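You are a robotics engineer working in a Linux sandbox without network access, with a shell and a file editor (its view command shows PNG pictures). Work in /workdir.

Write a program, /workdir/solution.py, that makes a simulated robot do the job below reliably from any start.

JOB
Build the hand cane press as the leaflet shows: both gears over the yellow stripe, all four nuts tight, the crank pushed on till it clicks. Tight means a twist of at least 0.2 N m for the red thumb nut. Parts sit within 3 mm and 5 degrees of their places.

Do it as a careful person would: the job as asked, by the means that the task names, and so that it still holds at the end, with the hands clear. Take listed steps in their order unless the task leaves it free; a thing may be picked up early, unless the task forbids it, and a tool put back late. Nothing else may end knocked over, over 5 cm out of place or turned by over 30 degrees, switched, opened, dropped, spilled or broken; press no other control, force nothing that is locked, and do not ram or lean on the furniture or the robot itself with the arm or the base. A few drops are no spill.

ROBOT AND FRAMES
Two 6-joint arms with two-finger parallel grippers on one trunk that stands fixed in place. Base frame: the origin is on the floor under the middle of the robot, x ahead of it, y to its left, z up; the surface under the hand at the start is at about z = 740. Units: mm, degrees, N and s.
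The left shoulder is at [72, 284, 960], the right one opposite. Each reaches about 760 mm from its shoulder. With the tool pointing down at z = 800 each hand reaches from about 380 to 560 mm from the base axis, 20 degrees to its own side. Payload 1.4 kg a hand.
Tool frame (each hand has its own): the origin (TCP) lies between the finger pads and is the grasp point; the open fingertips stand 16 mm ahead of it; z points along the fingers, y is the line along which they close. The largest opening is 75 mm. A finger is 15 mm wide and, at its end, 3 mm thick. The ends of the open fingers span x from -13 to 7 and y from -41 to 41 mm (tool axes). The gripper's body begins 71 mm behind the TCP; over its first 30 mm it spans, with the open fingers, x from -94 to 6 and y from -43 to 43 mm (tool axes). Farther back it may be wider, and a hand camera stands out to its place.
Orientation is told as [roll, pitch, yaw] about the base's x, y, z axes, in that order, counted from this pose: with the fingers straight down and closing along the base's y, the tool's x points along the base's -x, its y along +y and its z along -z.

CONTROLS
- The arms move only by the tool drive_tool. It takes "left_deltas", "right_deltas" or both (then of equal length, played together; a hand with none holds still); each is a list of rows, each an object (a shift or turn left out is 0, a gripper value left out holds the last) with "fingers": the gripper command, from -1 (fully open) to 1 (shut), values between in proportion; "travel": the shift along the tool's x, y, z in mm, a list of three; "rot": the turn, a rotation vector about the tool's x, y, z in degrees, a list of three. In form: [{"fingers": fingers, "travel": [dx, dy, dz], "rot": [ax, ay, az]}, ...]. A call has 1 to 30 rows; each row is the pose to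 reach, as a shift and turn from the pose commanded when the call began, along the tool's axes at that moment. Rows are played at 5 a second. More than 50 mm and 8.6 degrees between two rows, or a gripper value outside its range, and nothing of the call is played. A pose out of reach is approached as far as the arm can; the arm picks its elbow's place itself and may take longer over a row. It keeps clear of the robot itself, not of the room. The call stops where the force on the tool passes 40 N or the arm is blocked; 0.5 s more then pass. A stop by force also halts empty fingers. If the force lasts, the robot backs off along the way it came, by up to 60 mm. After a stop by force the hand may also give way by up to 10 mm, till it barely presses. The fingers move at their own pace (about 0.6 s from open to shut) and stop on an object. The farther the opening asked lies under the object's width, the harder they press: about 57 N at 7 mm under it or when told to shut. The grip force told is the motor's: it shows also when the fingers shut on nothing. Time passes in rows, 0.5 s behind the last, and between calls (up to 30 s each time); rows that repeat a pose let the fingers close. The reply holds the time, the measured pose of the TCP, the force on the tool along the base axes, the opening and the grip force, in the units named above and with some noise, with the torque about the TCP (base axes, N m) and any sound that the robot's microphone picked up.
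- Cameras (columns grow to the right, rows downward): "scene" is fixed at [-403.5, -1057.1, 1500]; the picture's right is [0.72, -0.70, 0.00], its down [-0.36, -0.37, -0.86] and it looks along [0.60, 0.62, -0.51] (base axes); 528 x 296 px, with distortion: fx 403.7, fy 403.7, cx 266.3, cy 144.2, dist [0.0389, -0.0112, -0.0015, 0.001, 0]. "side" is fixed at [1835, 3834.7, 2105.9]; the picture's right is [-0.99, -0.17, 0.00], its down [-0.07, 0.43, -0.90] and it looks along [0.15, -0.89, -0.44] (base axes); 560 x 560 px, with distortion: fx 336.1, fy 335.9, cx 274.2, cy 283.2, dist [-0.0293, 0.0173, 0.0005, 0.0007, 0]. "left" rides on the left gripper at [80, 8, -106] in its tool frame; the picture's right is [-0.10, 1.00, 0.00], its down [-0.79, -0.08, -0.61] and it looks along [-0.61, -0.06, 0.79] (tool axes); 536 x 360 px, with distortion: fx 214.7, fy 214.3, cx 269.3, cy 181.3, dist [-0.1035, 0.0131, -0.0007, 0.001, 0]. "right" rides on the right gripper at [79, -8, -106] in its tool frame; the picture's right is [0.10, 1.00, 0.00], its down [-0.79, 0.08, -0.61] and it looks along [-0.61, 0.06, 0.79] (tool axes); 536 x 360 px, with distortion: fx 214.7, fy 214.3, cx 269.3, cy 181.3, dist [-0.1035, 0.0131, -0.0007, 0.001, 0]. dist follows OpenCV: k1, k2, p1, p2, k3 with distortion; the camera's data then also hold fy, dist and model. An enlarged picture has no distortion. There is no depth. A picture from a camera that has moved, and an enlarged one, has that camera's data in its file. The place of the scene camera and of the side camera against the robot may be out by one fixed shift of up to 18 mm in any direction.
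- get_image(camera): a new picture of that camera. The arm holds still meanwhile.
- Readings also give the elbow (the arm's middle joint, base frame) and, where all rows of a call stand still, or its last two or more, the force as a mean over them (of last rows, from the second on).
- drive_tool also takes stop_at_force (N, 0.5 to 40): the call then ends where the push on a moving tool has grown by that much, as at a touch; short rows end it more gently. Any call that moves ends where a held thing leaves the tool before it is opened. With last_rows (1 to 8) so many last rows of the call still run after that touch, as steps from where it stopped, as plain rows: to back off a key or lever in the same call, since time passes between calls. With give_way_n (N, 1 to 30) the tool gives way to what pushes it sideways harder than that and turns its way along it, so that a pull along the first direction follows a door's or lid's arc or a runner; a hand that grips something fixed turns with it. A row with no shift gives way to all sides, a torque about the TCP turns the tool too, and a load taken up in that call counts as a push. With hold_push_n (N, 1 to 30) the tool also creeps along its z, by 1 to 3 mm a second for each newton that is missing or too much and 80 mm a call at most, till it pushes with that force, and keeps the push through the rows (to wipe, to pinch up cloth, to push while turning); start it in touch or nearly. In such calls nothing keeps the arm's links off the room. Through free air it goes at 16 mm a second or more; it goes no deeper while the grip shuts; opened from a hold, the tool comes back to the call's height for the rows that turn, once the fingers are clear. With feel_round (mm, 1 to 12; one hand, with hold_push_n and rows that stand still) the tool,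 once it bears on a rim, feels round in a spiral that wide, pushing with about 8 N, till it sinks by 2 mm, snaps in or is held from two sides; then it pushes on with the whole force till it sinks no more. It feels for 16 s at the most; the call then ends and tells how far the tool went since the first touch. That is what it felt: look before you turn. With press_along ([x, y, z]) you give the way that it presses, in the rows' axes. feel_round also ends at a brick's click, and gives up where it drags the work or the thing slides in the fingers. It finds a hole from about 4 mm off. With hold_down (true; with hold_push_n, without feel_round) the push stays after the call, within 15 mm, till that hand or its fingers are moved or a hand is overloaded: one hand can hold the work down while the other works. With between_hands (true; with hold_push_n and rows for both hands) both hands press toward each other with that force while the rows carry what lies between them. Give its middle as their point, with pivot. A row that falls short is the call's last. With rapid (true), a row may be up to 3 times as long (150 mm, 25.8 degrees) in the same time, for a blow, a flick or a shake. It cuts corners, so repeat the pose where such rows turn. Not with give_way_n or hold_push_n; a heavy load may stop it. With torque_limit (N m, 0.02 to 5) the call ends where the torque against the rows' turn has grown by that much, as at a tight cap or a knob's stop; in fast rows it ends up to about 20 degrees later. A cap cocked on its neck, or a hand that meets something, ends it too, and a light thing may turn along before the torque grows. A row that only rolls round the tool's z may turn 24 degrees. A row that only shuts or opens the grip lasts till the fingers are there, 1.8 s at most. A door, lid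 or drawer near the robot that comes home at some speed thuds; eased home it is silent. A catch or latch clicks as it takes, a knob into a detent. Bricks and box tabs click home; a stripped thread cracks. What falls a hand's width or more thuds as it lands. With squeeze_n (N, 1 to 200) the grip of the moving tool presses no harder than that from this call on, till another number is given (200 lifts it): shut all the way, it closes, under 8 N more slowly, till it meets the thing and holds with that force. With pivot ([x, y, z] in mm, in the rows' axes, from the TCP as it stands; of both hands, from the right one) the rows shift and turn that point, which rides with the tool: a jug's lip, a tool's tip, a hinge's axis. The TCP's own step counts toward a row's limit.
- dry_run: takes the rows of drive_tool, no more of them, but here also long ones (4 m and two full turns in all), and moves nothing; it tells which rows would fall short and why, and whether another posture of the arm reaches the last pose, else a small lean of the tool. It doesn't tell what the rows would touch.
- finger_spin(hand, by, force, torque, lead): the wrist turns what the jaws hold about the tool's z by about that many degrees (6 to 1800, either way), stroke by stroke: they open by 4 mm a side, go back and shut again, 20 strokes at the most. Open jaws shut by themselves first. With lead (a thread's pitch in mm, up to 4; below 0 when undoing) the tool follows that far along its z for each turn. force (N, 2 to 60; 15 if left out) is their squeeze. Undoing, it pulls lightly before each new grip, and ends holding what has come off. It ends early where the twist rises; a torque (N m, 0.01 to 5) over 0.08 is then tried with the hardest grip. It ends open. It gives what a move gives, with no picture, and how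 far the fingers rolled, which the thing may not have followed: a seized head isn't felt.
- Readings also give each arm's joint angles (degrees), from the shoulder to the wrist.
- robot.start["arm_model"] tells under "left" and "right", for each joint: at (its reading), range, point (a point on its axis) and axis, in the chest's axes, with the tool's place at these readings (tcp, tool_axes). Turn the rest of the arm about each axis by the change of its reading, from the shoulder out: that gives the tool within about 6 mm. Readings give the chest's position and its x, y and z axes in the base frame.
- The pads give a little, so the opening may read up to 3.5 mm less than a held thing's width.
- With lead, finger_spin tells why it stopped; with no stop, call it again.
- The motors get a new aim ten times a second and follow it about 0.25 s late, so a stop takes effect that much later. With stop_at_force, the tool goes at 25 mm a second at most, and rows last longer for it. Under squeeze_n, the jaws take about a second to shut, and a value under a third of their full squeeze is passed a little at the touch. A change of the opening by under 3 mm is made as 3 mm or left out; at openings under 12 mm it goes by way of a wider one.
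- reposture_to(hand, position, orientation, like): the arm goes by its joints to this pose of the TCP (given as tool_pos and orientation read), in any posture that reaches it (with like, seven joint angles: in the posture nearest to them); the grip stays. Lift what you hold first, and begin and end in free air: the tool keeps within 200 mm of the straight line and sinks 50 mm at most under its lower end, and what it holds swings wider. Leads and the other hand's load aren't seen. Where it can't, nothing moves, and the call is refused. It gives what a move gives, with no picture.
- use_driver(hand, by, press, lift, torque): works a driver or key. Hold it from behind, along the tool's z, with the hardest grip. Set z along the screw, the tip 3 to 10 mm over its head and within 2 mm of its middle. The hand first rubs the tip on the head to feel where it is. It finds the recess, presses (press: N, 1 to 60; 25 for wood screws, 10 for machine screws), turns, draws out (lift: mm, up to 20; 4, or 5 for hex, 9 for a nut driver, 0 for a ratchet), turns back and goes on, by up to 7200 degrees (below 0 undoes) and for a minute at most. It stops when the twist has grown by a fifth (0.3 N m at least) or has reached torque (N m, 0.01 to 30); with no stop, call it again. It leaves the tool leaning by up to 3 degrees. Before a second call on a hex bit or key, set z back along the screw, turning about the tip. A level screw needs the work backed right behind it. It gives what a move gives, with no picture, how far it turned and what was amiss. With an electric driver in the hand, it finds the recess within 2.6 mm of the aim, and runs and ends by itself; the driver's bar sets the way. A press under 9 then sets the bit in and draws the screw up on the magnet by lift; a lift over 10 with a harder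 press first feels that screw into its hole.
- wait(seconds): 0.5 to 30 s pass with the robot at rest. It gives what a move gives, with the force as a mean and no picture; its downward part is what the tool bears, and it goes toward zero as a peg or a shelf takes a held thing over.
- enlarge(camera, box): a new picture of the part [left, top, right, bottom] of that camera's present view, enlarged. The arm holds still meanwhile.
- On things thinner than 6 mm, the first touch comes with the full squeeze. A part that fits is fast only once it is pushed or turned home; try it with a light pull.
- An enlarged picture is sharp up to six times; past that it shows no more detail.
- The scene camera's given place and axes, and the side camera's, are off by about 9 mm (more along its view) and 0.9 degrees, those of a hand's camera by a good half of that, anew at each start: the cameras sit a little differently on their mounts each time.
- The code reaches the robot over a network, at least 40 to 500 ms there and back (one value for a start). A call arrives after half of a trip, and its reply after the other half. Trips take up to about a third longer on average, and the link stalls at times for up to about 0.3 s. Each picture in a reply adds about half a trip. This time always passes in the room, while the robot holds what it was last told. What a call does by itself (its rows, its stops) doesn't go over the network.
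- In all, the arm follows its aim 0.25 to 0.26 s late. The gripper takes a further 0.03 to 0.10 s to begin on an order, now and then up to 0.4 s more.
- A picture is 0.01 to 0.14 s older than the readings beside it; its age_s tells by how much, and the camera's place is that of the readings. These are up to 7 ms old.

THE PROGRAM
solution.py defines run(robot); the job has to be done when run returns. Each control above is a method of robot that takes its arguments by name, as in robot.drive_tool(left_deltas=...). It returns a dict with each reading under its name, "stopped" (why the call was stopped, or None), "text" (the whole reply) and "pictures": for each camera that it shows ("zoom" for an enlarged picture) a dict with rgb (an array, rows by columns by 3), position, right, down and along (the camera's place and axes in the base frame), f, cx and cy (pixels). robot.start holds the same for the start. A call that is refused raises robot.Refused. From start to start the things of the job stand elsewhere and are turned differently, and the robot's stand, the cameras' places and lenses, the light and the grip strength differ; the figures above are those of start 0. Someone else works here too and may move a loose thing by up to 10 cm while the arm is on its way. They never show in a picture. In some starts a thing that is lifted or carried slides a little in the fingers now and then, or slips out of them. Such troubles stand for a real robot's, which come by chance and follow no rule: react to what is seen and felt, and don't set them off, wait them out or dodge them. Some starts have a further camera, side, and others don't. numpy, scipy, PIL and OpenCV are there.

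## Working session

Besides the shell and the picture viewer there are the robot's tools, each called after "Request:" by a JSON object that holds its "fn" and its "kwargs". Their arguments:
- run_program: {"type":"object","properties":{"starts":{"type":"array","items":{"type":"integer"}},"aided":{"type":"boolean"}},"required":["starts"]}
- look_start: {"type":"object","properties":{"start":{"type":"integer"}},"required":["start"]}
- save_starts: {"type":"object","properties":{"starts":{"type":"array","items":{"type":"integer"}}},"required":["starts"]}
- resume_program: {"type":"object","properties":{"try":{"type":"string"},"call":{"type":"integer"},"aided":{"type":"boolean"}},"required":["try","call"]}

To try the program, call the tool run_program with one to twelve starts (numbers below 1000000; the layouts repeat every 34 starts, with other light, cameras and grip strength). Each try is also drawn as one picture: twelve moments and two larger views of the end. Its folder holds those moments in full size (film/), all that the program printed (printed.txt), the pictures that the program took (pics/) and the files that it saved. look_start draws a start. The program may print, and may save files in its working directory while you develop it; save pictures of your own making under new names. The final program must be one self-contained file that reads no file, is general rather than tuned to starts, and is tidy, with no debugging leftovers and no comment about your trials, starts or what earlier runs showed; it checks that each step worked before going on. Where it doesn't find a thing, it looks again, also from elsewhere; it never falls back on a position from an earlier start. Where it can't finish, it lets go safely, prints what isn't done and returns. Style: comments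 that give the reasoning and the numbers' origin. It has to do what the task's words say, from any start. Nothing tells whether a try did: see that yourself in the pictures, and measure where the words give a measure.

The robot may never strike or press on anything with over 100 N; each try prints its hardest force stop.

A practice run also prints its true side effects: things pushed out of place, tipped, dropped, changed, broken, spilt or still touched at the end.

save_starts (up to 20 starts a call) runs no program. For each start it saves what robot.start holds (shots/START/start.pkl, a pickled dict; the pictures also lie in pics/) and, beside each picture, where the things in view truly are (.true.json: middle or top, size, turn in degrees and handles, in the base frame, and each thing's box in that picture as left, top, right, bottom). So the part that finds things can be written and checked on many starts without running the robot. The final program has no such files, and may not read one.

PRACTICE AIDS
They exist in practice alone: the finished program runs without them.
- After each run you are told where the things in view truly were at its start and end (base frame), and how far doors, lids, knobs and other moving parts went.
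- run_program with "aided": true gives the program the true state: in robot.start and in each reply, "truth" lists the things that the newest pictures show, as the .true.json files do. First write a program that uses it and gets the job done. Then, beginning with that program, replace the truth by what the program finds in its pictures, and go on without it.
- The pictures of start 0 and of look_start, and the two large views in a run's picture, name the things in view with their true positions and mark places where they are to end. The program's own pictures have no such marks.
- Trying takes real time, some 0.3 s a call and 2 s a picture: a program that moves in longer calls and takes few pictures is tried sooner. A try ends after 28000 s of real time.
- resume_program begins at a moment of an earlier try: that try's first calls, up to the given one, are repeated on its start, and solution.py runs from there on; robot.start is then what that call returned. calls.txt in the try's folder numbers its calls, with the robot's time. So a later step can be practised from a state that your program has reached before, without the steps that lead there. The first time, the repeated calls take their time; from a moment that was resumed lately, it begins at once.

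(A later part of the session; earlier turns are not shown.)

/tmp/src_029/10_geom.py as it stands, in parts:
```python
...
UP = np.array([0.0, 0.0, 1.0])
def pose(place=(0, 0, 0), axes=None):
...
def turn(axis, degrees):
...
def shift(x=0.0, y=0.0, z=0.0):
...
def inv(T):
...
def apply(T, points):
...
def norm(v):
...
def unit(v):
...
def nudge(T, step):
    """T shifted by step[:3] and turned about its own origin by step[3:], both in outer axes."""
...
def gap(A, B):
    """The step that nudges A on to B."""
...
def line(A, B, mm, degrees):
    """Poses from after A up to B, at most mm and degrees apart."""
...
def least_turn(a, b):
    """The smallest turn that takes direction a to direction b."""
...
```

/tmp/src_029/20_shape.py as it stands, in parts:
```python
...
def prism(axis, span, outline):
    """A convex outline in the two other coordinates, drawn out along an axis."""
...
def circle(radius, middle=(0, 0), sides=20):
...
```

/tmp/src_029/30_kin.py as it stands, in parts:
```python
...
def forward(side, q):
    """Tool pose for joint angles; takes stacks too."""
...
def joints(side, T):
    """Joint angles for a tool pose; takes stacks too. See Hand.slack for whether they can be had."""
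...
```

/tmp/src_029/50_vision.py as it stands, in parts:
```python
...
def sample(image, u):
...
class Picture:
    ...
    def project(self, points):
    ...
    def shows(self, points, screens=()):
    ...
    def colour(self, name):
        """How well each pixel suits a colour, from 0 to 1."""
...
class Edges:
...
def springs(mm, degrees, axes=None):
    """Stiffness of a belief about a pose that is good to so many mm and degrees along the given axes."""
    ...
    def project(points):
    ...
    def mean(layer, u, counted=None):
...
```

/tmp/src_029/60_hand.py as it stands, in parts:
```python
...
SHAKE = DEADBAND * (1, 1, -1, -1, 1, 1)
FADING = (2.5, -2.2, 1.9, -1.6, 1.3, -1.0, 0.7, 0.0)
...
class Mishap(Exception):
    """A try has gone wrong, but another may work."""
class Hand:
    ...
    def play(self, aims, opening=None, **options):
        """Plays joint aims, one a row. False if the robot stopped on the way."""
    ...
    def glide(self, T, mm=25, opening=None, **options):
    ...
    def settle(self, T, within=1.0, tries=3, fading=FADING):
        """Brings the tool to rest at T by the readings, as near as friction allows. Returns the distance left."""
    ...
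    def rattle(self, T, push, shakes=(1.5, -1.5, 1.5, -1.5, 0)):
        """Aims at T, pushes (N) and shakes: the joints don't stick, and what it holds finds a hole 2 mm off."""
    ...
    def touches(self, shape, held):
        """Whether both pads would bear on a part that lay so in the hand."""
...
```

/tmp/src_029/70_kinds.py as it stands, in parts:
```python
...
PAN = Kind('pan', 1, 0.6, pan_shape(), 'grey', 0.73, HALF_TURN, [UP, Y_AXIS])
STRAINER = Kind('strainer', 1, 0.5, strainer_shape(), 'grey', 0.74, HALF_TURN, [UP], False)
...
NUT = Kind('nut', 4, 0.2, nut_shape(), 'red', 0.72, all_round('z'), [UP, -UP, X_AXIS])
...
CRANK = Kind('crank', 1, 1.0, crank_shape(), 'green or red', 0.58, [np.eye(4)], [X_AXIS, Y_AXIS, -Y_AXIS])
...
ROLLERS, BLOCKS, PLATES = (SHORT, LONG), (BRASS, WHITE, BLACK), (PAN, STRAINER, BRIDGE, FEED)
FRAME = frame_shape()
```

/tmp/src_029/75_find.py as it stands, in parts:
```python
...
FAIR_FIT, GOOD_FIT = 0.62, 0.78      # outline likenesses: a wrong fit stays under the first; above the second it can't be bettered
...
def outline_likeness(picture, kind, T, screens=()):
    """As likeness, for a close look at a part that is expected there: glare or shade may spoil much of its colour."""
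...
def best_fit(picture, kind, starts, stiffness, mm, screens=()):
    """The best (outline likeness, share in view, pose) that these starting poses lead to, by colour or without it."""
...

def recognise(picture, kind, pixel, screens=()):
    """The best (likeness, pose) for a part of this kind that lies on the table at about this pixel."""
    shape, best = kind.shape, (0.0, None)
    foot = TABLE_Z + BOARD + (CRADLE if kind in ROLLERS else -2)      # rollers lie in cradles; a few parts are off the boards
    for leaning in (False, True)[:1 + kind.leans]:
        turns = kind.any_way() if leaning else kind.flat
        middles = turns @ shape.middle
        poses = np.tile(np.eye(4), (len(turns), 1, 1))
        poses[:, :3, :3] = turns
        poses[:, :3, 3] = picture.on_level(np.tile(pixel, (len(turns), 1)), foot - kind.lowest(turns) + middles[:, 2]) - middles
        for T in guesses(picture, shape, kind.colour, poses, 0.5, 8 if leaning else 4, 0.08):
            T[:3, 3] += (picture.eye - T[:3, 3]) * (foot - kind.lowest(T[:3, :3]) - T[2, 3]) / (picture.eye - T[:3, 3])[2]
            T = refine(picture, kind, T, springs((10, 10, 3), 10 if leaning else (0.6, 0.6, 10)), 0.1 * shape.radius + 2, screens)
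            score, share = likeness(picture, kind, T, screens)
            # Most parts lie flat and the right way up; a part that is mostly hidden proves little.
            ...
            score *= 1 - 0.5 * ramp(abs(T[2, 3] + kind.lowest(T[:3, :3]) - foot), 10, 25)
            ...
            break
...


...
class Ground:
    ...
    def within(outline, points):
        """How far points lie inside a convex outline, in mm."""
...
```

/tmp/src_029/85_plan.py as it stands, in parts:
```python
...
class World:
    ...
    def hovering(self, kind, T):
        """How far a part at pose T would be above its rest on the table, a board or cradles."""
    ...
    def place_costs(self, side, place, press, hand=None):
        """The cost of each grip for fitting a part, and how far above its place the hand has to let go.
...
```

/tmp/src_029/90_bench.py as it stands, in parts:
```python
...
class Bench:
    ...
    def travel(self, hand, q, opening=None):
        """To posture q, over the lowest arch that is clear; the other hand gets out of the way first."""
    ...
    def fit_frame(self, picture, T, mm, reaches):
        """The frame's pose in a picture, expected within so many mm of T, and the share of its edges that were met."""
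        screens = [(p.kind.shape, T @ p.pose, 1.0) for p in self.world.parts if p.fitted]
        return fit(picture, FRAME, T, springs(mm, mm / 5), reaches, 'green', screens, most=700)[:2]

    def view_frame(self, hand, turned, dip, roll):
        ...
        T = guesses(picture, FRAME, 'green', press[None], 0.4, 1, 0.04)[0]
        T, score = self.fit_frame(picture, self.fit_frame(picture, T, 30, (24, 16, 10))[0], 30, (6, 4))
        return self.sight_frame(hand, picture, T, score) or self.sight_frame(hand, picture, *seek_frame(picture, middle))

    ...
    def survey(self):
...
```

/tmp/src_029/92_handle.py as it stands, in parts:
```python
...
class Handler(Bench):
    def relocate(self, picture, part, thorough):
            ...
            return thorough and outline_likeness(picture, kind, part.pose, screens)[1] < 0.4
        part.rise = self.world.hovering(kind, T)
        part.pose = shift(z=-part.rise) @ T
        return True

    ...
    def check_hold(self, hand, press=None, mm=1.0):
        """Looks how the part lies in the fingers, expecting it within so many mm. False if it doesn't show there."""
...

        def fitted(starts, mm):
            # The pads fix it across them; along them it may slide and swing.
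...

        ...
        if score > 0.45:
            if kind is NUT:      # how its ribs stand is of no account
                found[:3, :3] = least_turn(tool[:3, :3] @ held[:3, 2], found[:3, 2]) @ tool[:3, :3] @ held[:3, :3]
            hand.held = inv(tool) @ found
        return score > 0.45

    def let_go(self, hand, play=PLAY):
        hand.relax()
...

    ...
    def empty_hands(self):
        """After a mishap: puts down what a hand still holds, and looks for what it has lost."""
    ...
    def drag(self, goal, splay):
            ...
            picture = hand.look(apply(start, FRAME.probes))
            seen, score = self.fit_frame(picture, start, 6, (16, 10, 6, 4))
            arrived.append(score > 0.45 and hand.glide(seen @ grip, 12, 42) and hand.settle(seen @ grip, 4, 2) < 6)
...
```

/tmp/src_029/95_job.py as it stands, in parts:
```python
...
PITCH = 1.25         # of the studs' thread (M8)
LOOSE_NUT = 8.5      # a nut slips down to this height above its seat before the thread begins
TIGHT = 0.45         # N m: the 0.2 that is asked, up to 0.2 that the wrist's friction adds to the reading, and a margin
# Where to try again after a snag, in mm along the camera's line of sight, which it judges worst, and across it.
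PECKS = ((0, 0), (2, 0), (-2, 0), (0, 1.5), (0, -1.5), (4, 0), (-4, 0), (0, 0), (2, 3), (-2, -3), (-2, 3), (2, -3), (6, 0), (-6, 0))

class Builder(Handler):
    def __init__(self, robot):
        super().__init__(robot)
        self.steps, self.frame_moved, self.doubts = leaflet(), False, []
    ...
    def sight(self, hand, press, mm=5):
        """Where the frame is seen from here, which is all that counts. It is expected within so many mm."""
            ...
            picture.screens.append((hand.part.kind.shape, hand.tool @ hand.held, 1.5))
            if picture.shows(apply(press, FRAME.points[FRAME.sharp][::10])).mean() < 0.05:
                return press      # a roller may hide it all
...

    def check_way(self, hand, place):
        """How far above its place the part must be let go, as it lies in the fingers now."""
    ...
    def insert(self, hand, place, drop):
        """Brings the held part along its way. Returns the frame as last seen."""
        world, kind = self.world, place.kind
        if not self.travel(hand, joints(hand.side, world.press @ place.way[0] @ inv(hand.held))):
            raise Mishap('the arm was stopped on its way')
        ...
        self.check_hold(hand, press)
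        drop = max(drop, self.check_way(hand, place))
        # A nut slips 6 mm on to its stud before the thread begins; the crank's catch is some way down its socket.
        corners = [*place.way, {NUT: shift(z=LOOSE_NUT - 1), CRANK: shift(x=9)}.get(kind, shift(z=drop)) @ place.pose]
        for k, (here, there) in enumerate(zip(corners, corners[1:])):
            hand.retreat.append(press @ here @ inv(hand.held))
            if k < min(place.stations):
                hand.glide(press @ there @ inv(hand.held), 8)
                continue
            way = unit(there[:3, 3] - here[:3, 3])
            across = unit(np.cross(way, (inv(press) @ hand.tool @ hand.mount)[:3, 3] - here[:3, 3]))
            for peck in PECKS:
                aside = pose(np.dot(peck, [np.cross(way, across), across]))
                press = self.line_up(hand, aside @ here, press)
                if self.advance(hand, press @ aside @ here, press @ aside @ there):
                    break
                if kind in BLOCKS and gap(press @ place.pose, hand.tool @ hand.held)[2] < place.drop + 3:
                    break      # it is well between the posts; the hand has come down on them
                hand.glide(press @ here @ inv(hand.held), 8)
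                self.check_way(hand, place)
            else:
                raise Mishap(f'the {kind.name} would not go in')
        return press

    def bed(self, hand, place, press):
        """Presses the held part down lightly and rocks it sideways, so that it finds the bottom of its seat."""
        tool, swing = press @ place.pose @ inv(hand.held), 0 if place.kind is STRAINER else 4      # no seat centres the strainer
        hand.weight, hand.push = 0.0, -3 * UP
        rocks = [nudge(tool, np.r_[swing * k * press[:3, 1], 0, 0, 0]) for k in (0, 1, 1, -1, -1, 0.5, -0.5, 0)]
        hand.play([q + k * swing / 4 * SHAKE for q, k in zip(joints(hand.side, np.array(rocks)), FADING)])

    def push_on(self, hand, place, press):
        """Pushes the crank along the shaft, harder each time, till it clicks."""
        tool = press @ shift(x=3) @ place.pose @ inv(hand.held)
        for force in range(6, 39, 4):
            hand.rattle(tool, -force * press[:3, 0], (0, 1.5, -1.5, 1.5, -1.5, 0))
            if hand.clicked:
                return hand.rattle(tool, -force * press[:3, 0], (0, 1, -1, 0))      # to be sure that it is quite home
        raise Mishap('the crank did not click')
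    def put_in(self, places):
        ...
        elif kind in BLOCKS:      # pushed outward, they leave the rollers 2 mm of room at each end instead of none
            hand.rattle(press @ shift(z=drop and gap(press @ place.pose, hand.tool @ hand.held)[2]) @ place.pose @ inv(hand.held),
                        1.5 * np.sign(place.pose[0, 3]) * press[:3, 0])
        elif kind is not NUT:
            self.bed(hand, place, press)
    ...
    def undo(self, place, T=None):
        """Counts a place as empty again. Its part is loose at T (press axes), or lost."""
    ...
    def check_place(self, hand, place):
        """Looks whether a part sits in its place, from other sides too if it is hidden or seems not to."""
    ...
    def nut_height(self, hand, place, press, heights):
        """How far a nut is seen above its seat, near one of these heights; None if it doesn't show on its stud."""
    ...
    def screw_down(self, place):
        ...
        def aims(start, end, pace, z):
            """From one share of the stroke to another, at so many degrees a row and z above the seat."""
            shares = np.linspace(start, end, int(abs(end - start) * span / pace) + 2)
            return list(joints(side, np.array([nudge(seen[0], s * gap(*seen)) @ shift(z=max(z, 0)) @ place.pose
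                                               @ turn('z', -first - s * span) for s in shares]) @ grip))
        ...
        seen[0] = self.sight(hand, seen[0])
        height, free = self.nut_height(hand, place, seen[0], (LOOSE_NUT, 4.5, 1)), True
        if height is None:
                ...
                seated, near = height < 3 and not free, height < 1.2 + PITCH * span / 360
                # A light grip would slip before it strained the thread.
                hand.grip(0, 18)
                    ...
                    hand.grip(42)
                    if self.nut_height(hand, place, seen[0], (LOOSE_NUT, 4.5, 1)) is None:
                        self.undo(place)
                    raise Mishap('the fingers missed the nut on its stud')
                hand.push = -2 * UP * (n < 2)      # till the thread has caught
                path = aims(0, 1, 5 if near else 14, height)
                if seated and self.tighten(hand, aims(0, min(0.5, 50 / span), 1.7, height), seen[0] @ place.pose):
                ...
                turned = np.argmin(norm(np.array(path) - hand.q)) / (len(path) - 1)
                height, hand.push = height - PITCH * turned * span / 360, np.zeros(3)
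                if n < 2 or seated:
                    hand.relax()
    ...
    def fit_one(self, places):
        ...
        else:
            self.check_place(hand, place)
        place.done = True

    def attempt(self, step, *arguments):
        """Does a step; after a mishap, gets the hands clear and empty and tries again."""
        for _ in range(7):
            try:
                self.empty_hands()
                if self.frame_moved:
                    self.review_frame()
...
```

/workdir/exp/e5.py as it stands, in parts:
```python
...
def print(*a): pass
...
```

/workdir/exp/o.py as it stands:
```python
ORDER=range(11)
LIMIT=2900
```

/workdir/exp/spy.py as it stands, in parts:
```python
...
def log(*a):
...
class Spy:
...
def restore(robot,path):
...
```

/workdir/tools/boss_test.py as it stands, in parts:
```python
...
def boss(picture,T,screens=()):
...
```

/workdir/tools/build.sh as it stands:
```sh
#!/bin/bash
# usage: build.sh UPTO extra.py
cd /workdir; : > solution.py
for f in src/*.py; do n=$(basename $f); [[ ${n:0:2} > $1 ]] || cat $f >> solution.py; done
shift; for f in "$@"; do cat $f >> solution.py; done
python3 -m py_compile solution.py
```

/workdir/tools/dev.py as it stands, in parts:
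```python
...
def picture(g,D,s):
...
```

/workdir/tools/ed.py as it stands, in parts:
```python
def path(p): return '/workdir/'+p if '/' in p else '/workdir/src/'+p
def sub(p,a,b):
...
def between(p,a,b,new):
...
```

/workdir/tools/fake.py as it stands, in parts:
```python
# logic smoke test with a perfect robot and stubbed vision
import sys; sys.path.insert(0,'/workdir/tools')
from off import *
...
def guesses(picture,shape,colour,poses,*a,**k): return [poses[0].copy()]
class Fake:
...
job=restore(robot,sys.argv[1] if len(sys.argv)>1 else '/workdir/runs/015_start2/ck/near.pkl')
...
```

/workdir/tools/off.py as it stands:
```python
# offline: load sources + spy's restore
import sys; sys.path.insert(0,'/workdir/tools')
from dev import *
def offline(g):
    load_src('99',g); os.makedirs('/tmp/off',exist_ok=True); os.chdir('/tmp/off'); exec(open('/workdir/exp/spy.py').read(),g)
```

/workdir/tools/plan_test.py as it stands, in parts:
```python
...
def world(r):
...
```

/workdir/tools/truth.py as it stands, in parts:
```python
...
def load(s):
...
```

```bash
cd /workdir && cat > /tmp/e1.py <<'E'
import sys; sys.path.insert(0,'/workdir/tools')
from ed import *
# 2: nut the right way round
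sub('75_find.py','''def recognise(picture, kind, pixel, screens=()):''','''def right_way_round(picture, T, screens=()):
    """A nut's pose T, turned over if need be: its outline fits either way, but only one end shows the brass boss."""
    over, slant = T @ shift(z=4) @ turn('x', 180), unit(apply(inv(T), picture.eye))[2]
    boss_first, top_first = (T, over) if slant < 0 else (over, T)
    ring = apply(boss_first, prism('z', [-8], circle(6.4, (0, 0), 24)))
    ring = ring[picture.shows(ring, screens)]
    if abs(slant) < 0.25 or len(ring) < 6:
        return T
    return boss_first if sample(picture.colour('brass'), picture.project(ring)[0][None]).mean() > 0.45 else top_first


def recognise(picture, kind, pixel, screens=()):''')
sub('92_handle.py','''        part.rise = self.world.hovering(kind, T)
''','''        if kind is NUT:
            T = right_way_round(picture, T, screens)
        part.rise = self.world.hovering(kind, T)
''')
between('92_handle.py','        def fitted(starts, mm):','    def let_go(','''        def fitted(T, mm, degrees):
            # The pads fix it across them; along them it may slide and swing.
            stiffness = springs((mm, 0.7, mm), degrees if kind is NUT else (1.5, degrees, 1.5), tool[:3, :3])
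            score, share, T = best_fit(picture, kind, [T], stiffness, 2 + mm, screens)
            if kind in BLOCKS:      # seen from its side, a block fits about as well when swung by 10 degrees
                score -= 0.012 * min(norm(gap(tool @ held, T)[3:]), 10)
            return score * (share > 0.2 and hand.touches(kind.shape, inv(tool) @ T)), T

        fits = [fitted(tool @ held, mm, degrees) for degrees in (2 * mm, 0.5)[:1 + (kind in BLOCKS)]]
        score, found = max(fits, key=lambda entry: entry[0])
        if score < GOOD_FIT and outline_likeness(picture, kind, tool @ held, screens)[1] > 0.3:
            swings = np.arange(-5, 6) * (4 if kind.shape.radius > 45 else 8)
            swung = np.array([tool @ shift(z=z) @ turn('y', a) @ held for a in swings for z in (0, 6, 12)])
            starts = guesses(picture, kind.shape, kind.colour, swung, 8 / kind.shape.radius, 3, 0.05)
            starts = [tool @ shift(y=-(inv(tool) @ T @ inv(held))[1, 3]) @ inv(tool) @ T for T in starts]
            for rival, other in [fitted(T, 3, 6) for T in starts + [tool @ shift(x=x) @ held for x in (-5, 0, 5)]]:
                if rival - 0.05 > score:
                    score, found = rival - 0.05, other
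        if score < 0.45:
            return False
        if kind is NUT:      # how its ribs stand is of no account
            found[:3, :3] = least_turn(tool[:3, :3] @ held[:3, 2], found[:3, 2]) @ tool[:3, :3] @ held[:3, :3]
            if score > FAIR_FIT:
                found = right_way_round(picture, found, screens)
        hand.held = inv(tool) @ found
        if hand.held[:3, 2] @ held[:3, 2] < 0:
            raise Mishap(f'the {kind.name} is held upside down')
        return True

''')
# 3: sight
sub('90_bench.py','''"""The frame's pose in a picture, expected within so many mm of T, and the share of its edges that were met."""''','''"""The frame's pose in a picture, expected within so many mm of T; the share of its edges that were met; those edges."""''')
sub('90_bench.py',"'green', screens, most=700)[:2]","'green', screens, most=700)")
sub('90_bench.py',"T, score = self.fit_frame(picture, self.fit_frame(picture, T, 30","T, score, _ = self.fit_frame(picture, self.fit_frame(picture, T, 30")
sub('92_handle.py',"seen, score = self.fit_frame(","seen, score, _ = self.fit_frame(")
between('95_job.py','''            if picture.shows(apply(press, FRAME.points''','''    def check_way(''','''        T, score, edges = self.fit_frame(picture, press, mm, (14, 9, 6, 4, 3))
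        if edges.count < (150 if score < self.FRAME_MET else 50):
            return press      # the hand or its load hides too much of it
        if score < self.FRAME_MET:
            turned = np.array([press @ turn('z', a) for a in range(-24, 25, 4)])
            for start in guesses(picture, FRAME, 'green', turned, 0.5, 3, 0.04):
                other, rival, _ = self.fit_frame(picture, self.fit_frame(picture, start, 20, (24, 16, 10))[0], 5, (9, 6, 4, 3))
                if rival > score + 0.04:
                    T, score = other, rival
        # Up to about 13 mm and 3 degrees, the arm's own errors explain a difference.
        moved = gap(self.world.press, T)
        moved = max(norm(moved[:2]) / 13, abs(moved[5]) / 3)
        self.frame_moved |= score < 0.42 or moved > 1
        if score < 0.42 or moved > 2:
            raise Mishap('the frame is not where it was')
        return T

    def line_up(self, hand, place, T, press):
        """Brings the held part to pose T (press axes) by sight. Returns the frame as seen."""
        for _ in range(4):
            press = self.sight(hand, press, 2.5)
            if not self.check_hold(hand, press) and hand.opening < 4:
                raise Mishap('the fingers are empty')
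            self.check_way(hand, place)
            tool = press @ T @ inv(hand.held)
            step = gap(hand.tool, tool)
            near = norm(step[:3]) < 5 and norm(step[3:]) < 2.5
            if not near and not hand.glide(tool, 10):
                raise Mishap('the hand ran into something')
            hand.settle(tool, 1.2, 1 + 2 * near)
            if near:
                break
        return press

    def advance(self, hand, start, end):
        """Takes the held part from one pose to another, in stages so short that a snag does no harm."""
        way = unit(end[:3, 3] - start[:3, 3])
        for T in line(start, end, 11, 6):
            if not hand.glide(T @ inv(hand.held), 4):
                return False
            for force in (2, 4, None):
                if gap(hand.tool @ hand.held, T)[:3] @ way < 3.5:
                    break
                if force is None:
                    return False
                hand.rattle(T @ inv(hand.held), force * way)
        return hand.part.kind not in (NUT, CRANK) or self.caught(hand, way)

    def caught(self, hand, way):
        """Whether a nut has come over its stud, or the crank over its shaft: it then can't be swayed aside."""
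        hand.rattle(hand.tool, 3 * way)
        tool, stands = hand.tool, []
        for y in (8, -8, 0):
            hand.rattle(tool @ shift(y=y), np.zeros(3), (1.5, -1.5, 1, -1, 0))
            stands.append(apply(inv(tool), hand.tool[:3, 3])[1])
        return np.ptp(stands) < 10

''')
between('95_job.py','''        if not self.travel(hand, joints(hand.side, world.press @ place.way[0]''','''    def push_on(''','''        self.check_way(hand, place)
        if not self.travel(hand, joints(hand.side, world.press @ place.way[0] @ inv(hand.held))):
            raise Mishap('the arm was stopped on its way')
        press = self.sight(hand, world.press)
        self.check_hold(hand, press)
        drop = max(drop, self.check_way(hand, place))
        # A nut slips 6 mm on to its stud before the thread begins; the crank's catch is some way down its socket.
        short = {NUT: shift(z=LOOSE_NUT - 1), CRANK: shift(x=9), STRAINER: shift(z=2)}.get(kind, shift(z=drop))
        corners = [*place.way, short @ place.pose]
        for k, (here, there) in enumerate(zip(corners, corners[1:])):
            hand.retreat.append(press @ here @ inv(hand.held))
            if k < min(place.stations):
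                hand.glide(press @ there @ inv(hand.held), 8)
                continue
            way, tool = unit(there[:3, 3] - here[:3, 3]), inv(press) @ hand.tool
            across = unit(np.cross(way, apply(tool, hand.mount[:3, 3]) - here[:3, 3]))
            for peck in PECKS:
                aside = np.r_[np.dot(peck[:2], [np.cross(way, across), across]),
                              np.degrees(np.dot(peck[2:], [tool[:3, 1], way])) / max(kind.shape.radius, 30)]
                press = self.line_up(hand, place, nudge(here, aside), press)
                if self.advance(hand, press @ nudge(here, aside), press @ nudge(there, aside)):
                    break
                if kind in BLOCKS and gap(press @ place.pose, hand.tool @ hand.held)[2] < place.drop + 3:
                    break      # it is well between the posts; the hand has come down on them
                hand.glide(press @ here @ inv(hand.held), 8)
            else:
                raise Mishap(f'the {kind.name} would not go in')
        return press

    def bed(self, hand, place, press):
        """Presses the held part down lightly and rocks it sideways, so that it finds the bottom of its seat."""
        tool, swing = press @ place.pose @ inv(hand.held), 6 if place.kind is PAN else 4      # the pan may ride on a rail
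        hand.weight, hand.push = 0.0, -3 * UP
        rocks = [nudge(tool, np.r_[swing * k * press[:3, 1], 0, 0, 0]) for k in (0, 1, 1, -1, -1, 0.5, -0.5, 0)]
        hand.play([q + k * SHAKE for q, k in zip(joints(hand.side, np.array(rocks)), FADING)])

''')
between('95_job.py','# Where to try again after a snag','\n\nclass Builder','''# Where to try again after a snag, in mm: along the camera's line of sight, which it judges worst; across it;
# and at the part's rim, by swinging it between the pads and by twisting it about its way.
PECKS = ((0, 0, 0, 0), (2, 0, 0, 0), (-2, 0, 0, 0), (0, 1.5, 0, 0), (0, -1.5, 0, 0), (0, 0, 3, 0), (0, 0, -3, 0), (4, 0, 0, 0),
         (-4, 0, 0, 0), (0, 0, 0, 2.5), (0, 0, 0, -2.5), (2, 3, 0, 0), (-2, -3, 0, 0), (-2, 3, 0, 0), (2, -3, 0, 0))
''')
between('95_job.py','''            hand.rattle(press @ shift(z=drop and gap(''','''        elif kind is not NUT:''','''            hand.rattle(hand.tool, 1.5 * np.sign(place.pose[0, 3]) * press[:3, 0])
        elif kind is STRAINER:      # no seat centres it, so it is let go just above the pan's floor
            hand.settle(press @ shift(z=2) @ place.pose @ inv(hand.held), 0.8)
''')
# 4: screw_down
sub('95_job.py',"shift(z=max(z, 0))","shift(z=max(z, -2))")
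between('95_job.py','''        height, free = self.nut_height(''','''                # A light grip would slip''','''        height = self.nut_height(hand, place, seen[0], (LOOSE_NUT, 4.5, 1)) or LOOSE_NUT
        turns, blocked = 0.0, 0      # the turns made; how many strokes in a row the twist has ended
        hand.glide(forward(side, aims(0, 0, 20, height)[0]), 8)
        try:
            for n in range(int(14 * 360 / span)):      # it takes 7 turns
                if n % 4 == 0 or height < 2.5 or blocked:
                    seen[0] = self.sight(hand, seen[0], 2.5)
                    height = self.nut_height(hand, place, seen[0], [height]) or height
                    hand.play(aims(0, 0, 20, height))
                # The height may be seen up to 4 mm too great, so a second stop counts for more.
                seated = blocked and height < 3 * min(blocked, 2)
                near = blocked or turns > 5.8 or height < 1.2 + PITCH * span / 360
''')
between('95_job.py','''                    if self.nut_height(hand, place, seen[0], (LOOSE_NUT, 4.5, 1)) is None:''','''                hand.push = -2 * UP''','''                    if self.nut_height(hand, place, seen[0], (LOOSE_NUT, 4.5, 1)) is None:
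                        self.undo(place)
                    self.frame_moved = True
                    raise Mishap('the fingers missed the nut on its stud')
''')
sub('95_job.py','''                height, hand.push = height - PITCH * turned * span / 360, np.zeros(3)
''','''                turns, blocked = turns + turned * span / 360, 0 if free else blocked + 1
                height, hand.push = height - PITCH * turned * span / 360, np.zeros(3)
''')
sub('95_job.py','''        else:
            self.check_place(hand, place)
''','''        elif place.kind is not CRANK:      # its click has told that
            self.check_place(hand, place)
''')
sub('95_job.py','''        for _ in range(7):
            try:
                self.empty_hands()
                if self.frame_moved:''','''        for n in range(7):
            try:
                self.empty_hands()
                if self.frame_moved or n == 3:''')
E
python3 /tmp/e1.py && tools/build.sh 99 && grep -n "def circle" -A4 src/20_shape.py && cat tools/fake.py | head -60
```

```text
14:def circle(radius, middle=(0, 0), sides=20):
15-    a = np.arange(sides) * 2 * np.pi / sides
16-    return radius * np.c_[np.cos(a), np.sin(a)] + middle
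17-
18-
# logic smoke test with a perfect robot and stubbed vision
import sys; sys.path.insert(0,'/workdir/tools')
from off import *
offline(globals())
def look2(s,*a,**k):
    p=_look(s,*a,**k); p.fits={}; p.n=0; return p
Hand.look=look2
def fit(picture,shape,T,*a,**k): return T,0.8,None
def likeness(*a,**k): return 0.8,1.0
outline_likeness=likeness
def best_fit(p,k,starts,*a,**kk): return 0.9,1.0,starts[0].copy()
Hand.touches=lambda *a: True
def guesses(picture,shape,colour,poses,*a,**k): return [poses[0].copy()]
class Fake:
    start=None; Refused=KeyError; turned=0
    def __init__(s): s.T={}; s.open={'left':75.,'right':75.}; s.t=0; s.rows=0
    def reply(s,stopped=None,text=''):
        r=dict(stopped=stopped,text=text,time=s.t)
        for n,T in s.T.items():
            r.update({n+'_tool_pos':T[:3,3],n+'_orientation':Rotation.from_matrix(T[:3,:3]@TOOL_DOWN).as_euler('xyz',degrees=True),n+'_opening':s.open[n],n+'_contact_force':np.zeros(3),n+'_ft_torque':np.array([0,0,.5*(np.random.rand()<.3)]),n+'_finger_force':0.,n+'_joint angles':np.zeros(7)})
        return r
    def drive_tool(s,**k):
        stopped=None
        for h in JOB[0].hands.values():
            rows=k.get(h.name+'_deltas')
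            if not rows: continue
            assert len(rows)<=30; last=np.eye(4); m=3 if k.get('rapid') else 1
            for r in rows:
                D=pose(r.get('travel',(0,0,0)),from_rotvec(r.get('rot',(0,0,0)))); g=gap(last,D); assert norm(g[:3])<50*m and norm(g[3:])<8.6*m,g; last=D
                if 'fingers' in r: s.open[h.name]=(1-r['fingers'])*37.5 or WIDTH[0]
            s.T[h.name]=h.command@last; s.t+=len(rows)*.2+.5
            if k.get('torque_limit'):
                s.turned+=1
                if s.turned%16 in(14,15,0): stopped='torque'
        return s.reply(stopped,'heard: click' if np.random.rand()<0.3 and STATE.get('where')=='push_on' else '')
    def enlarge(s,camera,box):
        h=[h for h in JOB[0].hands.values() if h.name==camera][0]; C=s.T[camera]@h.told_mount; r=s.reply()
        r['pictures']={'zoom':dict(rgb=np.zeros((36,54,3),np.uint8),position=C[:3,3],right=C[:3,0],down=C[:3,1],along=C[:3,2],f=10,cx=27,cy=18)}; return r
    def wait(s,seconds): return s.reply()
WIDTH=[25.]
_sq=World.pick_costs
def pc(s,side,part,*a,**k):
    c=_sq(s,side,part,*a,**k); return c
_g=Hand.grip
def g(s,o,*a,**k):
    f=sys._getframe(1).f_locals
    if o==0 and 'kind' in f and 'i' in f: WIDTH[0]=float(f['kind'].widths[f['i']])
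    elif o==0: WIDTH[0]=25.
    _g(s,o,*a,**k)
Hand.grip=g
F=Fake(); robot=Spy(F)
job=restore(robot,sys.argv[1] if len(sys.argv)>1 else '/workdir/runs/015_start2/ck/near.pkl')
for h in job.hands.values(): F.T[h.name]=h.read_pose()
for p in job.world.parts:
    if p.kind is BRIDGE and len(sys.argv)<2: p.pose=pose((666,p.pose[1,3],755),rot('z',90))
_s=Builder.sight; N=[0]
def sight(s,hand,press,*a):
    N[0]+=1
    if N[0] in (3,17,40): raise Mishap('test')
    return _s(s,hand,press,*a)
```

```bash
cd /workdir && grep -H -B1 -A3 'heard: snap' runs/029_start*/log.txt | cut -c10-170 | grep -v '^--' | head -60; python3 - <<'E'
import sys; sys.path.insert(0,'/workdir/tools')
from off import *
offline(globals())
for d in sorted(glob.glob('/workdir/runs/029_start*')):
    L=open(d+'/log.txt').read().split('\n'); out=[]
    for l in L:
        w=l.split()
        if len(w)>3 and w[1]=='sight' and w[2]=='->':
            T=np.array([float(x) for x in l.split('[')[1].split(']')[0].split()])
            f=f'{d}/ov/{int(w[0]):04d}.pkl'
            if os.path.exists(f) and len(out)<400 and np.random.rand()<0.5:
                W=pickle.load(open(f,'rb'))['press']; out.append(norm((T-W[:3,3])[:2]))
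    print(d[-2:],len(out),np.percentile(out,[50,90,99,100]).round(1))
E
```

```text
start35/log.txt-1353       right rattle [435.6 -75.9 867.2] miss [-3.6  9.   4.   0.8 -0.1  1.3] F [  2.3 -12.1  -4.3] open 25.40
start35/log.txt:1354       !! drive_tool None heard: snap
start35/log.txt-1354       right rattle [435.6 -75.9 867.2] miss [-3.8 10.3  4.3  0.7 -0.1  1.4] F [ -1.5 -14.7  -1.5] open 25.40
start35/log.txt-1355       right rattle [435.6 -75.9 867.2] miss [-3.8 10.3  4.3  0.7 -0.1  1.4] F [ -2.2 -13.1  -2.5] open 25.40
start35/log.txt-1355     push_on -> None

start36/log.txt-1179       right rattle [440.7 -24.  871.4] miss [-2.7 14.3  5.5  2.6 -0.3  1. ] F [  3.8 -14.8  -3.1] open 24.80
start36/log.txt:1180       !! drive_tool None heard: snap
start36/log.txt-1180       right rattle [440.7 -24.  871.4] miss [-3.4 16.2  5.7  2.8 -0.5  1.3] F [  1.2 -20.3  -2.6] open 24.80
start36/log.txt-1181       right rattle [440.7 -24.  871.4] miss [-3.4 16.1  5.8  2.8 -0.5  1.3] F [  0.5 -19.4  -3.9] open 24.80
start36/log.txt-1181     push_on -> None

start37/log.txt-1257       right rattle [445.   30.  864.1] miss [-2.4  7.1 -0.6  0.1  0.1 -0.2] F [ -1.4 -15.3  -1.5] open 25.40
start37/log.txt:1258       !! drive_tool None heard: snap
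start37/log.txt-1258       right rattle [445.   30.  864.1] miss [-3.2  8.6 -0.5  0.1  0.2 -0.1] F [ -0.6 -17.5  -2.3] open 25.40
start37/log.txt-1259       right rattle [445.   30.  864.1] miss [-3.2  8.6 -0.5  0.1  0.2 -0.1] F [  0.6 -17.4  -3.2] open 25.40
start37/log.txt-1259     push_on -> None

start38/log.txt-1490       right rattle [443.5 -82.4 877.5] miss [-4.3 12.7  2.3  2.2  0.1  1.1] F [  1.6 -17.5  -2.9] open 24.80
start38/log.txt:1491       !! drive_tool None heard: snap
start38/log.txt-1491       right rattle [443.5 -82.4 877.5] miss [-4.5 14.7  2.   2.4 -0.1  1.4] F [  3.2 -20.5  -2.5] open 24.80
start38/log.txt-1492       right rattle [443.5 -82.4 877.5] miss [-4.6 14.8  2.2  2.4 -0.1  1.4] F [  5.8 -20.5  -3.3] open 24.80
start38/log.txt-1492     push_on -> None

start39/log.txt-1801       right rattle [442.9 -64.  865.9] miss [-2.5 10.3  6.3  0.9 -0.9  1.5] F [ -2.3 -19.3  -4.3] open 25.20
start39/log.txt:1802       !! drive_tool None heard: snap
start39/log.txt-1802       right rattle [442.9 -64.  865.9] miss [-3.1 11.6  6.6  1.1 -1.   1.6] F [  2.6 -21.2  -5.4] open 25.20
start39/log.txt-1803       right rattle [442.9 -64.  865.9] miss [-3.1 11.6  6.4  1.1 -1.   1.6] F [  1.  -21.   -2.8] open 25.20
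start39/log.txt-1803     push_on -> None

start43/log.txt-1223       right rattle [445.7 -64.5 869.8] miss [-3.2 10.3  2.5  1.6 -0.3  1.3] F [ -0.5 -13.   -2.8] open 25.00
start43/log.txt:1224       !! drive_tool None heard: snap
start43/log.txt-1224       right rattle [445.7 -64.5 869.8] miss [-3.9 12.5  3.1  1.9 -0.9  1.9] F [  3.4 -16.2  -1.9] open 25.00
start43/log.txt-1225       right rattle [445.7 -64.5 869.8] miss [-4.  12.7  3.   1.9 -0.8  1.9] F [ -0.4 -17.6  -3. ] open 25.00
start43/log.txt-1225     push_on -> None

start44/log.txt-1319       right rattle [445.8 -34.2 873.1] miss [-4.5 11.7  5.   1.9 -0.3  1.4] F [ -1.  -14.3  -2.9] open 24.80
start44/log.txt:1320       !! drive_tool None heard: snap
start44/log.txt-1320       right rattle [445.8 -34.2 873.1] miss [-5.  13.5  5.   2.1 -0.4  1.7] F [  5.7 -16.1   0.3] open 24.80
start44/log.txt-1321       right rattle [445.8 -34.2 873.1] miss [-5.  13.5  5.2  2.2 -0.5  1.7] F [  5.6 -15.7  -1.4] open 24.80
start44/log.txt-1321     push_on -> None

start46/log.txt- 991       right rattle [ 442.1 -112.7  871.1] miss [-2.8  6.5  1.3  1.3  0.6  0.3] F [  4.9 -12.5  -1.3] open 24.80
start46/log.txt: 992       !! drive_tool None heard: snap
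start46/log.txt- 992       right rattle [ 442.1 -112.7  871.1] miss [-3.4  8.5  1.3  1.4  0.5  0.4] F [  5.3 -15.9  -1.3] open 24.80
start46/log.txt- 993       right rattle [ 442.1 -112.7  871.1] miss [-3.4  8.5  1.3  1.4  0.5  0.4] F [  1.3 -15.8  -1.2] open 24.80
start46/log.txt- 993     push_on -> None

start55/log.txt-1135       right rattle [443.8  87.1 872.9] miss [-0.7  9.3  1.   1.6 -0.3  0.2] F [ -2.2 -12.1  -3.1] open 24.80
start55/log.txt:1136       !! drive_tool None heard: snap
start55/log.txt-1136       right rattle [443.8  87.1 872.9] miss [-1.7 12.1  1.2  1.9 -0.5  0.8] F [ -4.4 -17.3  -5.3] open 24.80
start55/log.txt-1137       right rattle [443.8  87.1 872.9] miss [-2.  12.2  2.2  1.9 -0.5  0.7] F [ 9.6 -9.8 -0.8] open 24.80
start55/log.txt-1137     push_on -> None
35 78 [2.2 3.4 5.8 6.4]
36 44 [1.8 3.3 5.7 6.1]
37 60 [2.1 3.7 4.  4.1]
38 64 [2.9 6.4 7.6 7.9]
39 91 [ 5.2 10.4 13.3 14.7]
43 48 [2.4 4.8 6.3 6.4]
44 61 [1.8 2.9 3.7 4. ]
46 37 [2.9 3.9 6.1 6.5]
51 108 [1.8 2.9 4.  4.2]
55 58 [2.2 3.8 4.8 4.8]
```

```bash
cd /workdir && sed -i 's/def fit(picture,shape,T,\*a,\*\*k): return T,0.8,None/import types\ndef fit(picture,shape,T,*a,**k): return T,0.8,types.SimpleNamespace(count=400)\nright_way_round=lambda p,T,s: T\n_c=Builder.caught\nBuilder.caught=lambda s,h,w: _c(s,h,w) or np.random.rand()<.7/' tools/fake.py && tail -8 tools/fake.py && tools/build.sh 99 exp/spy.py exp/o.py exp/r1.py && time python3 tools/fake.py 2>&1 | tail -5; ls start0/pics shots | head -60; ls -d runs/*start0
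```

```text
    if N[0] in (3,17,40): raise Mishap('test')
    return _s(s,hand,press,*a)
Builder.sight=sight
for n,step in enumerate(job.steps):
    for m in range(step[0].kind.count):
        job.attempt(job.fit_one,step); print(n,m,STATE['calls'],round(F.t),round(time.process_time()),end=' | ',flush=True)
job.stand_clear(); print(job.left_to_do())
import resource; print("RSS",resource.getrusage(resource.RUSAGE_SELF).ru_maxrss/1e3)
  File "/workdir/src/60_hand.py", line 201, in resync
    self.note(self.robot.reposture_to(hand=self.name, position=T[:3, 3].tolist(), orientation=angles.tolist(),
              ^^^^^^^^^^^^^^^^^^^^^^^
  File "<string>", line 13, in __getattr__
AttributeError: 'Fake' object has no attribute 'reposture_to'
shots:
0
1
10
11
12
13
14
15
16
17
18
19
2
20
21
22
23
24
25
26
27
28
29
3
30
31
32
33
4
5
6
7
8
9

start0/pics:
000_left.json
000_left.png
000_right.json
000_right.png
000_scene.json
000_scene.png
000_side.json
000_side.png
runs/013_start0
runs/027_start0
real	0m19.428s
user	0m18.764s
sys	0m0.660s
```

View /workdir/start0/pics/000_scene.png

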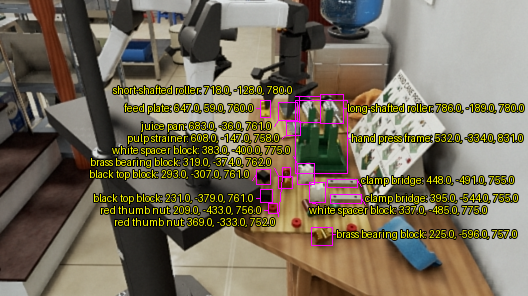

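```bash
cd /workdir && sed -i 's/^    def wait(s,seconds): return s.reply()/    def wait(s,seconds): return s.reply()\n    def reposture_to(s,**k): return s.reply()/' tools/fake.py && time python3 tools/fake.py 2>&1 | tail -5; cat tools/plan_all.py; grep -n -E 'UNFINISHED|MISHAP|CHECKPOINT|draw_near|drag' runs/027_start0/log.txt | cut -c1-150 | head -60
```

```text
0 0 195 95 5 | 1 0 242 143 5 | 2 0 296 210 7 | 2 1 347 270 10 | 3 0 402 329 12 | 4 0 439 370 13 | 4 1 477 413 14 | 5 0 544 486 17 | 6 0 571 517 17 | 6 1 600 550 18 | 7 0 634 587 18 | 7 1 665 622 18 | 8 0 792 795 20 | 8 1 931 968 21 | 8 2 1068 1167 22 | 8 3 1301 1507 26 | 9 0 1326 1540 26 | 10 0 1371 1597 30 | []
RSS 384.428
# whole job with a perfect robot, from each layout's survey
import sys; sys.path.insert(0,'/workdir/tools')
src=open('/workdir/tools/fake.py').read(); exec(src[:src.index('F=Fake()')])
Fake.reposture_to=lambda s,**k:s.reply()
Builder.view_frame=lambda *a:True
Builder.check_place=lambda *a:None
def survey_of(n): return sorted(glob.glob(f'/workdir/runs/02[4-8]_start{n}/ck/survey.pkl'))[-1]
EV=[]
def wrap(cls,name,after):
    f=getattr(cls,name)
    def g(s,*a,**k):
        r=f(s,*a,**k); after(s,r,*a); return r
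    setattr(cls,name,g)
wrap(Handler,'put_down',lambda s,r,h,T:EV.append(f'put{h.name[0]}{T[:2,3].round().astype(int).tolist()}'.replace(' ','')))
_pc=World.pick_costs; LAST={}
def taken(s,r,part,side,onward):
    if r is None: EV.append('miss')
    elif LAST['c']>13: EV.append(f"c{LAST['c']:.0f}")
def pc(s,side,part,later=None,without=None):
    r=_pc(s,side,part,later,without)
    if later is not None: LAST['c']=(r[0]+later[:,None]).min()
    return r
World.pick_costs=pc
wrap(Handler,'take',taken)
wrap(Handler,'search',lambda s,r,p:EV.append('search'))
Bench.note_parts=lambda s,p:[]
def screw(s,place):
    w=s.world
    o=max([(w.strokes(side,place,next(pinches((0,0,3),Y_AXIS,-UP,26,[t],[9]))[0]).max(),t) for side in s.hands for t in range(-40,41,5)],key=lambda o:min(o[0],200)-abs(o[1]))
    if o[0]<150 or abs(o[1])>10: EV.append(f'stroke{o[0]}/{o[1]}')
Builder.screw_down=screw
for n in sys.argv[1:]:
    F=Fake(); job=restore(Spy(F),survey_of(n)); t=time.process_time()
    for h in job.hands.values(): F.T[h.name]=h.read_pose(); h.bias[:]=0
    out=[]
    def note(name):
        if EV: out.append(f"{name}({' '.join(EV)})"); EV.clear()
    job.attempt(job.draw_near,job.end_costs); note('near')
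    for step in job.steps:
        for m in range(step[0].kind.count):
            try: job.attempt(job.fit_one,step)
            except Unfinished as e:
                EV.append('FAIL '+str(e)[:12])
                pl=[p for p in step if not p.part][0]; pl.part=Part(pl.kind,pl.pose); pl.part.fitted=pl.done=True; job.world.parts.append(pl.part)
            if step[0].kind is CRANK: EV.append(str([round(rotvec(p.pose[:3,:3])[0]) for p in step if p.part]))
            note(step[0].kind.name.split()[0])
    print(n,job.world.press[:2,3].round(),*out,f'T{F.t:.0f} cpu{time.process_time()-t:.0f}',flush=True)
148:  70 CHECKPOINT survey call 70 t 121.00 cpu 38.18 rss 516 01:12:38
real	0m30.214s
user	0m29.225s
sys	0m0.937s
```

```bash
cd /workdir && time python3 tools/plan_all.py 0 2>&1 | tail -5; grep -E 'found' runs/027_start0/log.txt | cut -c1-100; cat > /tmp/l0.py <<'E'
import sys; sys.path.insert(0,'/workdir/tools')
src=open('/workdir/tools/fake.py').read(); exec(src[:src.index('F=Fake()')])
F=Fake(); job=restore(Spy(F),'/workdir/runs/027_start0/ck/survey.pkl'); w=job.world
print(w.press, w.ground.table.round(), [b.round() for b in w.ground.boards])
for way in (0,50,100,150,200,250):
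    P=w.press@shift(y=-way); print(way,P[:2,3].round(), w.ground.within(w.ground.table,P[:3,3]).round(), end=' ')
    for step in job.steps:
        print(step[0].kind.name[:5], [[round(float(w.place_costs(side,pl,P)[0].min()),0) for pl in (step if step[0].kind is not CRANK else step[3:4])] for side in (1,-1)],end=' ')
    print()
E
python3 /tmp/l0.py
```

```text
0 [ 428. -235.] near(putr[495,-26]) pan(putr[549,-376]) brass(c22) long(FAIL no long roll) feed(search FAIL no feed plat) crank([60]) T807 cpu31
  50     found nut [ 300.6 -638.1  755.2] up [ 0. -0.  1.]
  50     found nut [ 204.8 -434.4  754.5] up [ 0. -0.  1.]
  50     found nut [ 210.7 -522.3  754.6] up [ 0. -0.  1.]
  50     found brass block [ 222.9 -597.2  759.7] up [-0.3  0.   0.9]
  50     found white block [ 334.2 -484.7  774.6] up [ 0. -0.  1.]
  50     found bridge [ 395.2 -544.3  752.2] up [ 0. -0.  1.]
  50     found bridge [ 449.1 -492.6  753.4] up [ 0. -0.  1.]
  50     found feed plate [637.7  64.6 756.9] up [ 0. -0.  1.]
  50     found crank [ 311.1 -520.5  764.1] up [-0.  1.  0.]
  50     found nut [ 360.2 -328.2  756.2] up [ 1.  0. -0.]
  50     found brass block [ 315.2 -375.5  760.1] up [-0. -0.  1.]
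  50     found short roller [ 714.5 -124.8  779. ] up [-0.  0.  1.]
  50     found pan [673.  -34.8 754.7] up [0. 0. 1.]
  50     found strainer [ 602.  -148.1  756.6] up [0. 0. 1.]
  50     found white block [ 378.3 -400.9  776.1] up [-0. -0.  1.]
  50     found black block [ 284.3 -313.5  756.4] up [-0. -0.  1.]
  50     found black block [ 226.2 -380.1  760.8] up [-0. -0.  1.]
[[  -0.7    0.7    0.   527.3]
 [  -0.7   -0.7    0.  -333.6]
 [   0.     0.     1.   740. ]
 [   0.     0.     0.     1. ]] [[1044.  -44.]
 [1038.  -38.]
 [ 995.    5.]
 [ 991.    9.]
 [ 989.   11.]
 [ 670.  193.]
 [ 651.  186.]
 [ 304. -145.]
 [ 300. -150.]
 [ 291. -158.]
 [ 285. -164.]
 [ 279. -171.]
 [ 277. -173.]
 [ 186. -307.]
 [ 184. -313.]
 [ 160. -404.]
 [ 148. -455.]
 [ 139. -489.]
 [ 129. -581.]
 [ 129. -585.]
 [ 138. -636.]
 [ 170. -778.]
 [ 172. -780.]
 [ 178. -786.]
 [ 246. -854.]
 [ 471. -726.]
 [ 473. -724.]
 [ 479. -718.]
 [ 850. -346.]
 [ 856. -339.]] [array([[ 741., -303.],
       [ 878.,  -88.],
       [ 619.,   77.],
       [ 482., -138.]]), array([[ 335., -680.],
       [ 513., -502.],
       [ 286., -275.],
       [ 107., -453.]])]
0 [ 527. -334.] 237.0 pan [[inf], [1.0]] strai [[inf], [1.0]] brass [[inf, 8.0], [1.0, 1.0]] short [[inf], [0.0]] white [[inf, inf], [0.0, 0.0]] long  [[inf], [0.0]] black [[inf, 4.0], [0.0, 0.0]] bridg [[inf, inf], [0.0, 0.0]] nut [[inf, inf, 54.0, 42.0], [1.0, 2.0, 0.0, 1.0]] feed  [[1.0], [0.0]] crank [[inf], [0.0]] 
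50 [ 492. -298.] 240.0 pan [[inf], [1.0]] strai [[inf], [1.0]] brass [[3.0, 2.0], [1.0, 1.0]] short [[0.0], [0.0]] white [[1.0, 0.0], [0.0, 0.0]] long  [[0.0], [0.0]] black [[0.0, 0.0], [0.0, 0.0]] bridg [[inf, 1.0], [0.0, 0.0]] nut [[inf, 53.0, 31.0, 30.0], [0.0, 1.0, 0.0, 0.0]] feed  [[0.0], [0.0]] crank [[inf], [0.0]] 
100 [ 456. -263.] 190.0 pan [[inf], [1.0]] strai [[2.0], [1.0]] brass [[1.0, 1.0], [1.0, 1.0]] short [[0.0], [0.0]] white [[0.0, 0.0], [0.0, 0.0]] long  [[0.0], [0.0]] black [[0.0, 0.0], [0.0, 0.0]] bridg [[0.0, 0.0], [0.0, 0.0]] nut [[33.0, 30.0, 21.0, 16.0], [0.0, 0.0, 0.0, 0.0]] feed  [[0.0], [0.0]] crank [[8.0], [1.0]] 
150 [ 421. -228.] 140.0 pan [[inf], [1.0]] strai [[1.0], [1.0]] brass [[1.0, 1.0], [1.0, 1.0]] short [[0.0], [0.0]] white [[0.0, 0.0], [0.0, 0.0]] long  [[0.0], [0.0]] black [[0.0, 0.0], [0.0, 0.0]] bridg [[0.0, 0.0], [0.0, 0.0]] nut [[22.0, 21.0, 14.0, 10.0], [0.0, 0.0, 0.0, 0.0]] feed  [[0.0], [0.0]] crank [[8.0], [2.0]] 
200 [ 386. -192.] 90.0 pan [[inf], [1.0]] strai [[1.0], [1.0]] brass [[4.0, 1.0], [1.0, 1.0]] short [[0.0], [0.0]] white [[0.0, 0.0], [0.0, 0.0]] long  [[0.0], [0.0]] black [[0.0, 0.0], [0.0, 0.0]] bridg [[0.0, 0.0], [0.0, 0.0]] nut [[14.0, 13.0, 8.0, 4.0], [0.0, 0.0, 0.0, 0.0]] feed  [[0.0], [0.0]] crank [[inf], [4.0]] 
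250 [ 350. -157.] 40.0 pan [[inf], [1.0]] strai [[1.0], [1.0]] brass [[4.0, 1.0], [4.0, 1.0]] short [[0.0], [0.0]] white [[0.0, 0.0], [0.0, 0.0]] long  [[0.0], [0.0]] black [[0.0, 0.0], [0.0, 0.0]] bridg [[0.0, 0.0], [0.0, 0.0]] nut [[8.0, 8.0, 4.0, 1.0], [0.0, 0.0, 0.0, 0.0]] feed  [[0.0], [0.0]] crank [[inf], [9.0]] 
real	0m32.724s
user	0m31.616s
sys	0m0.791s
```

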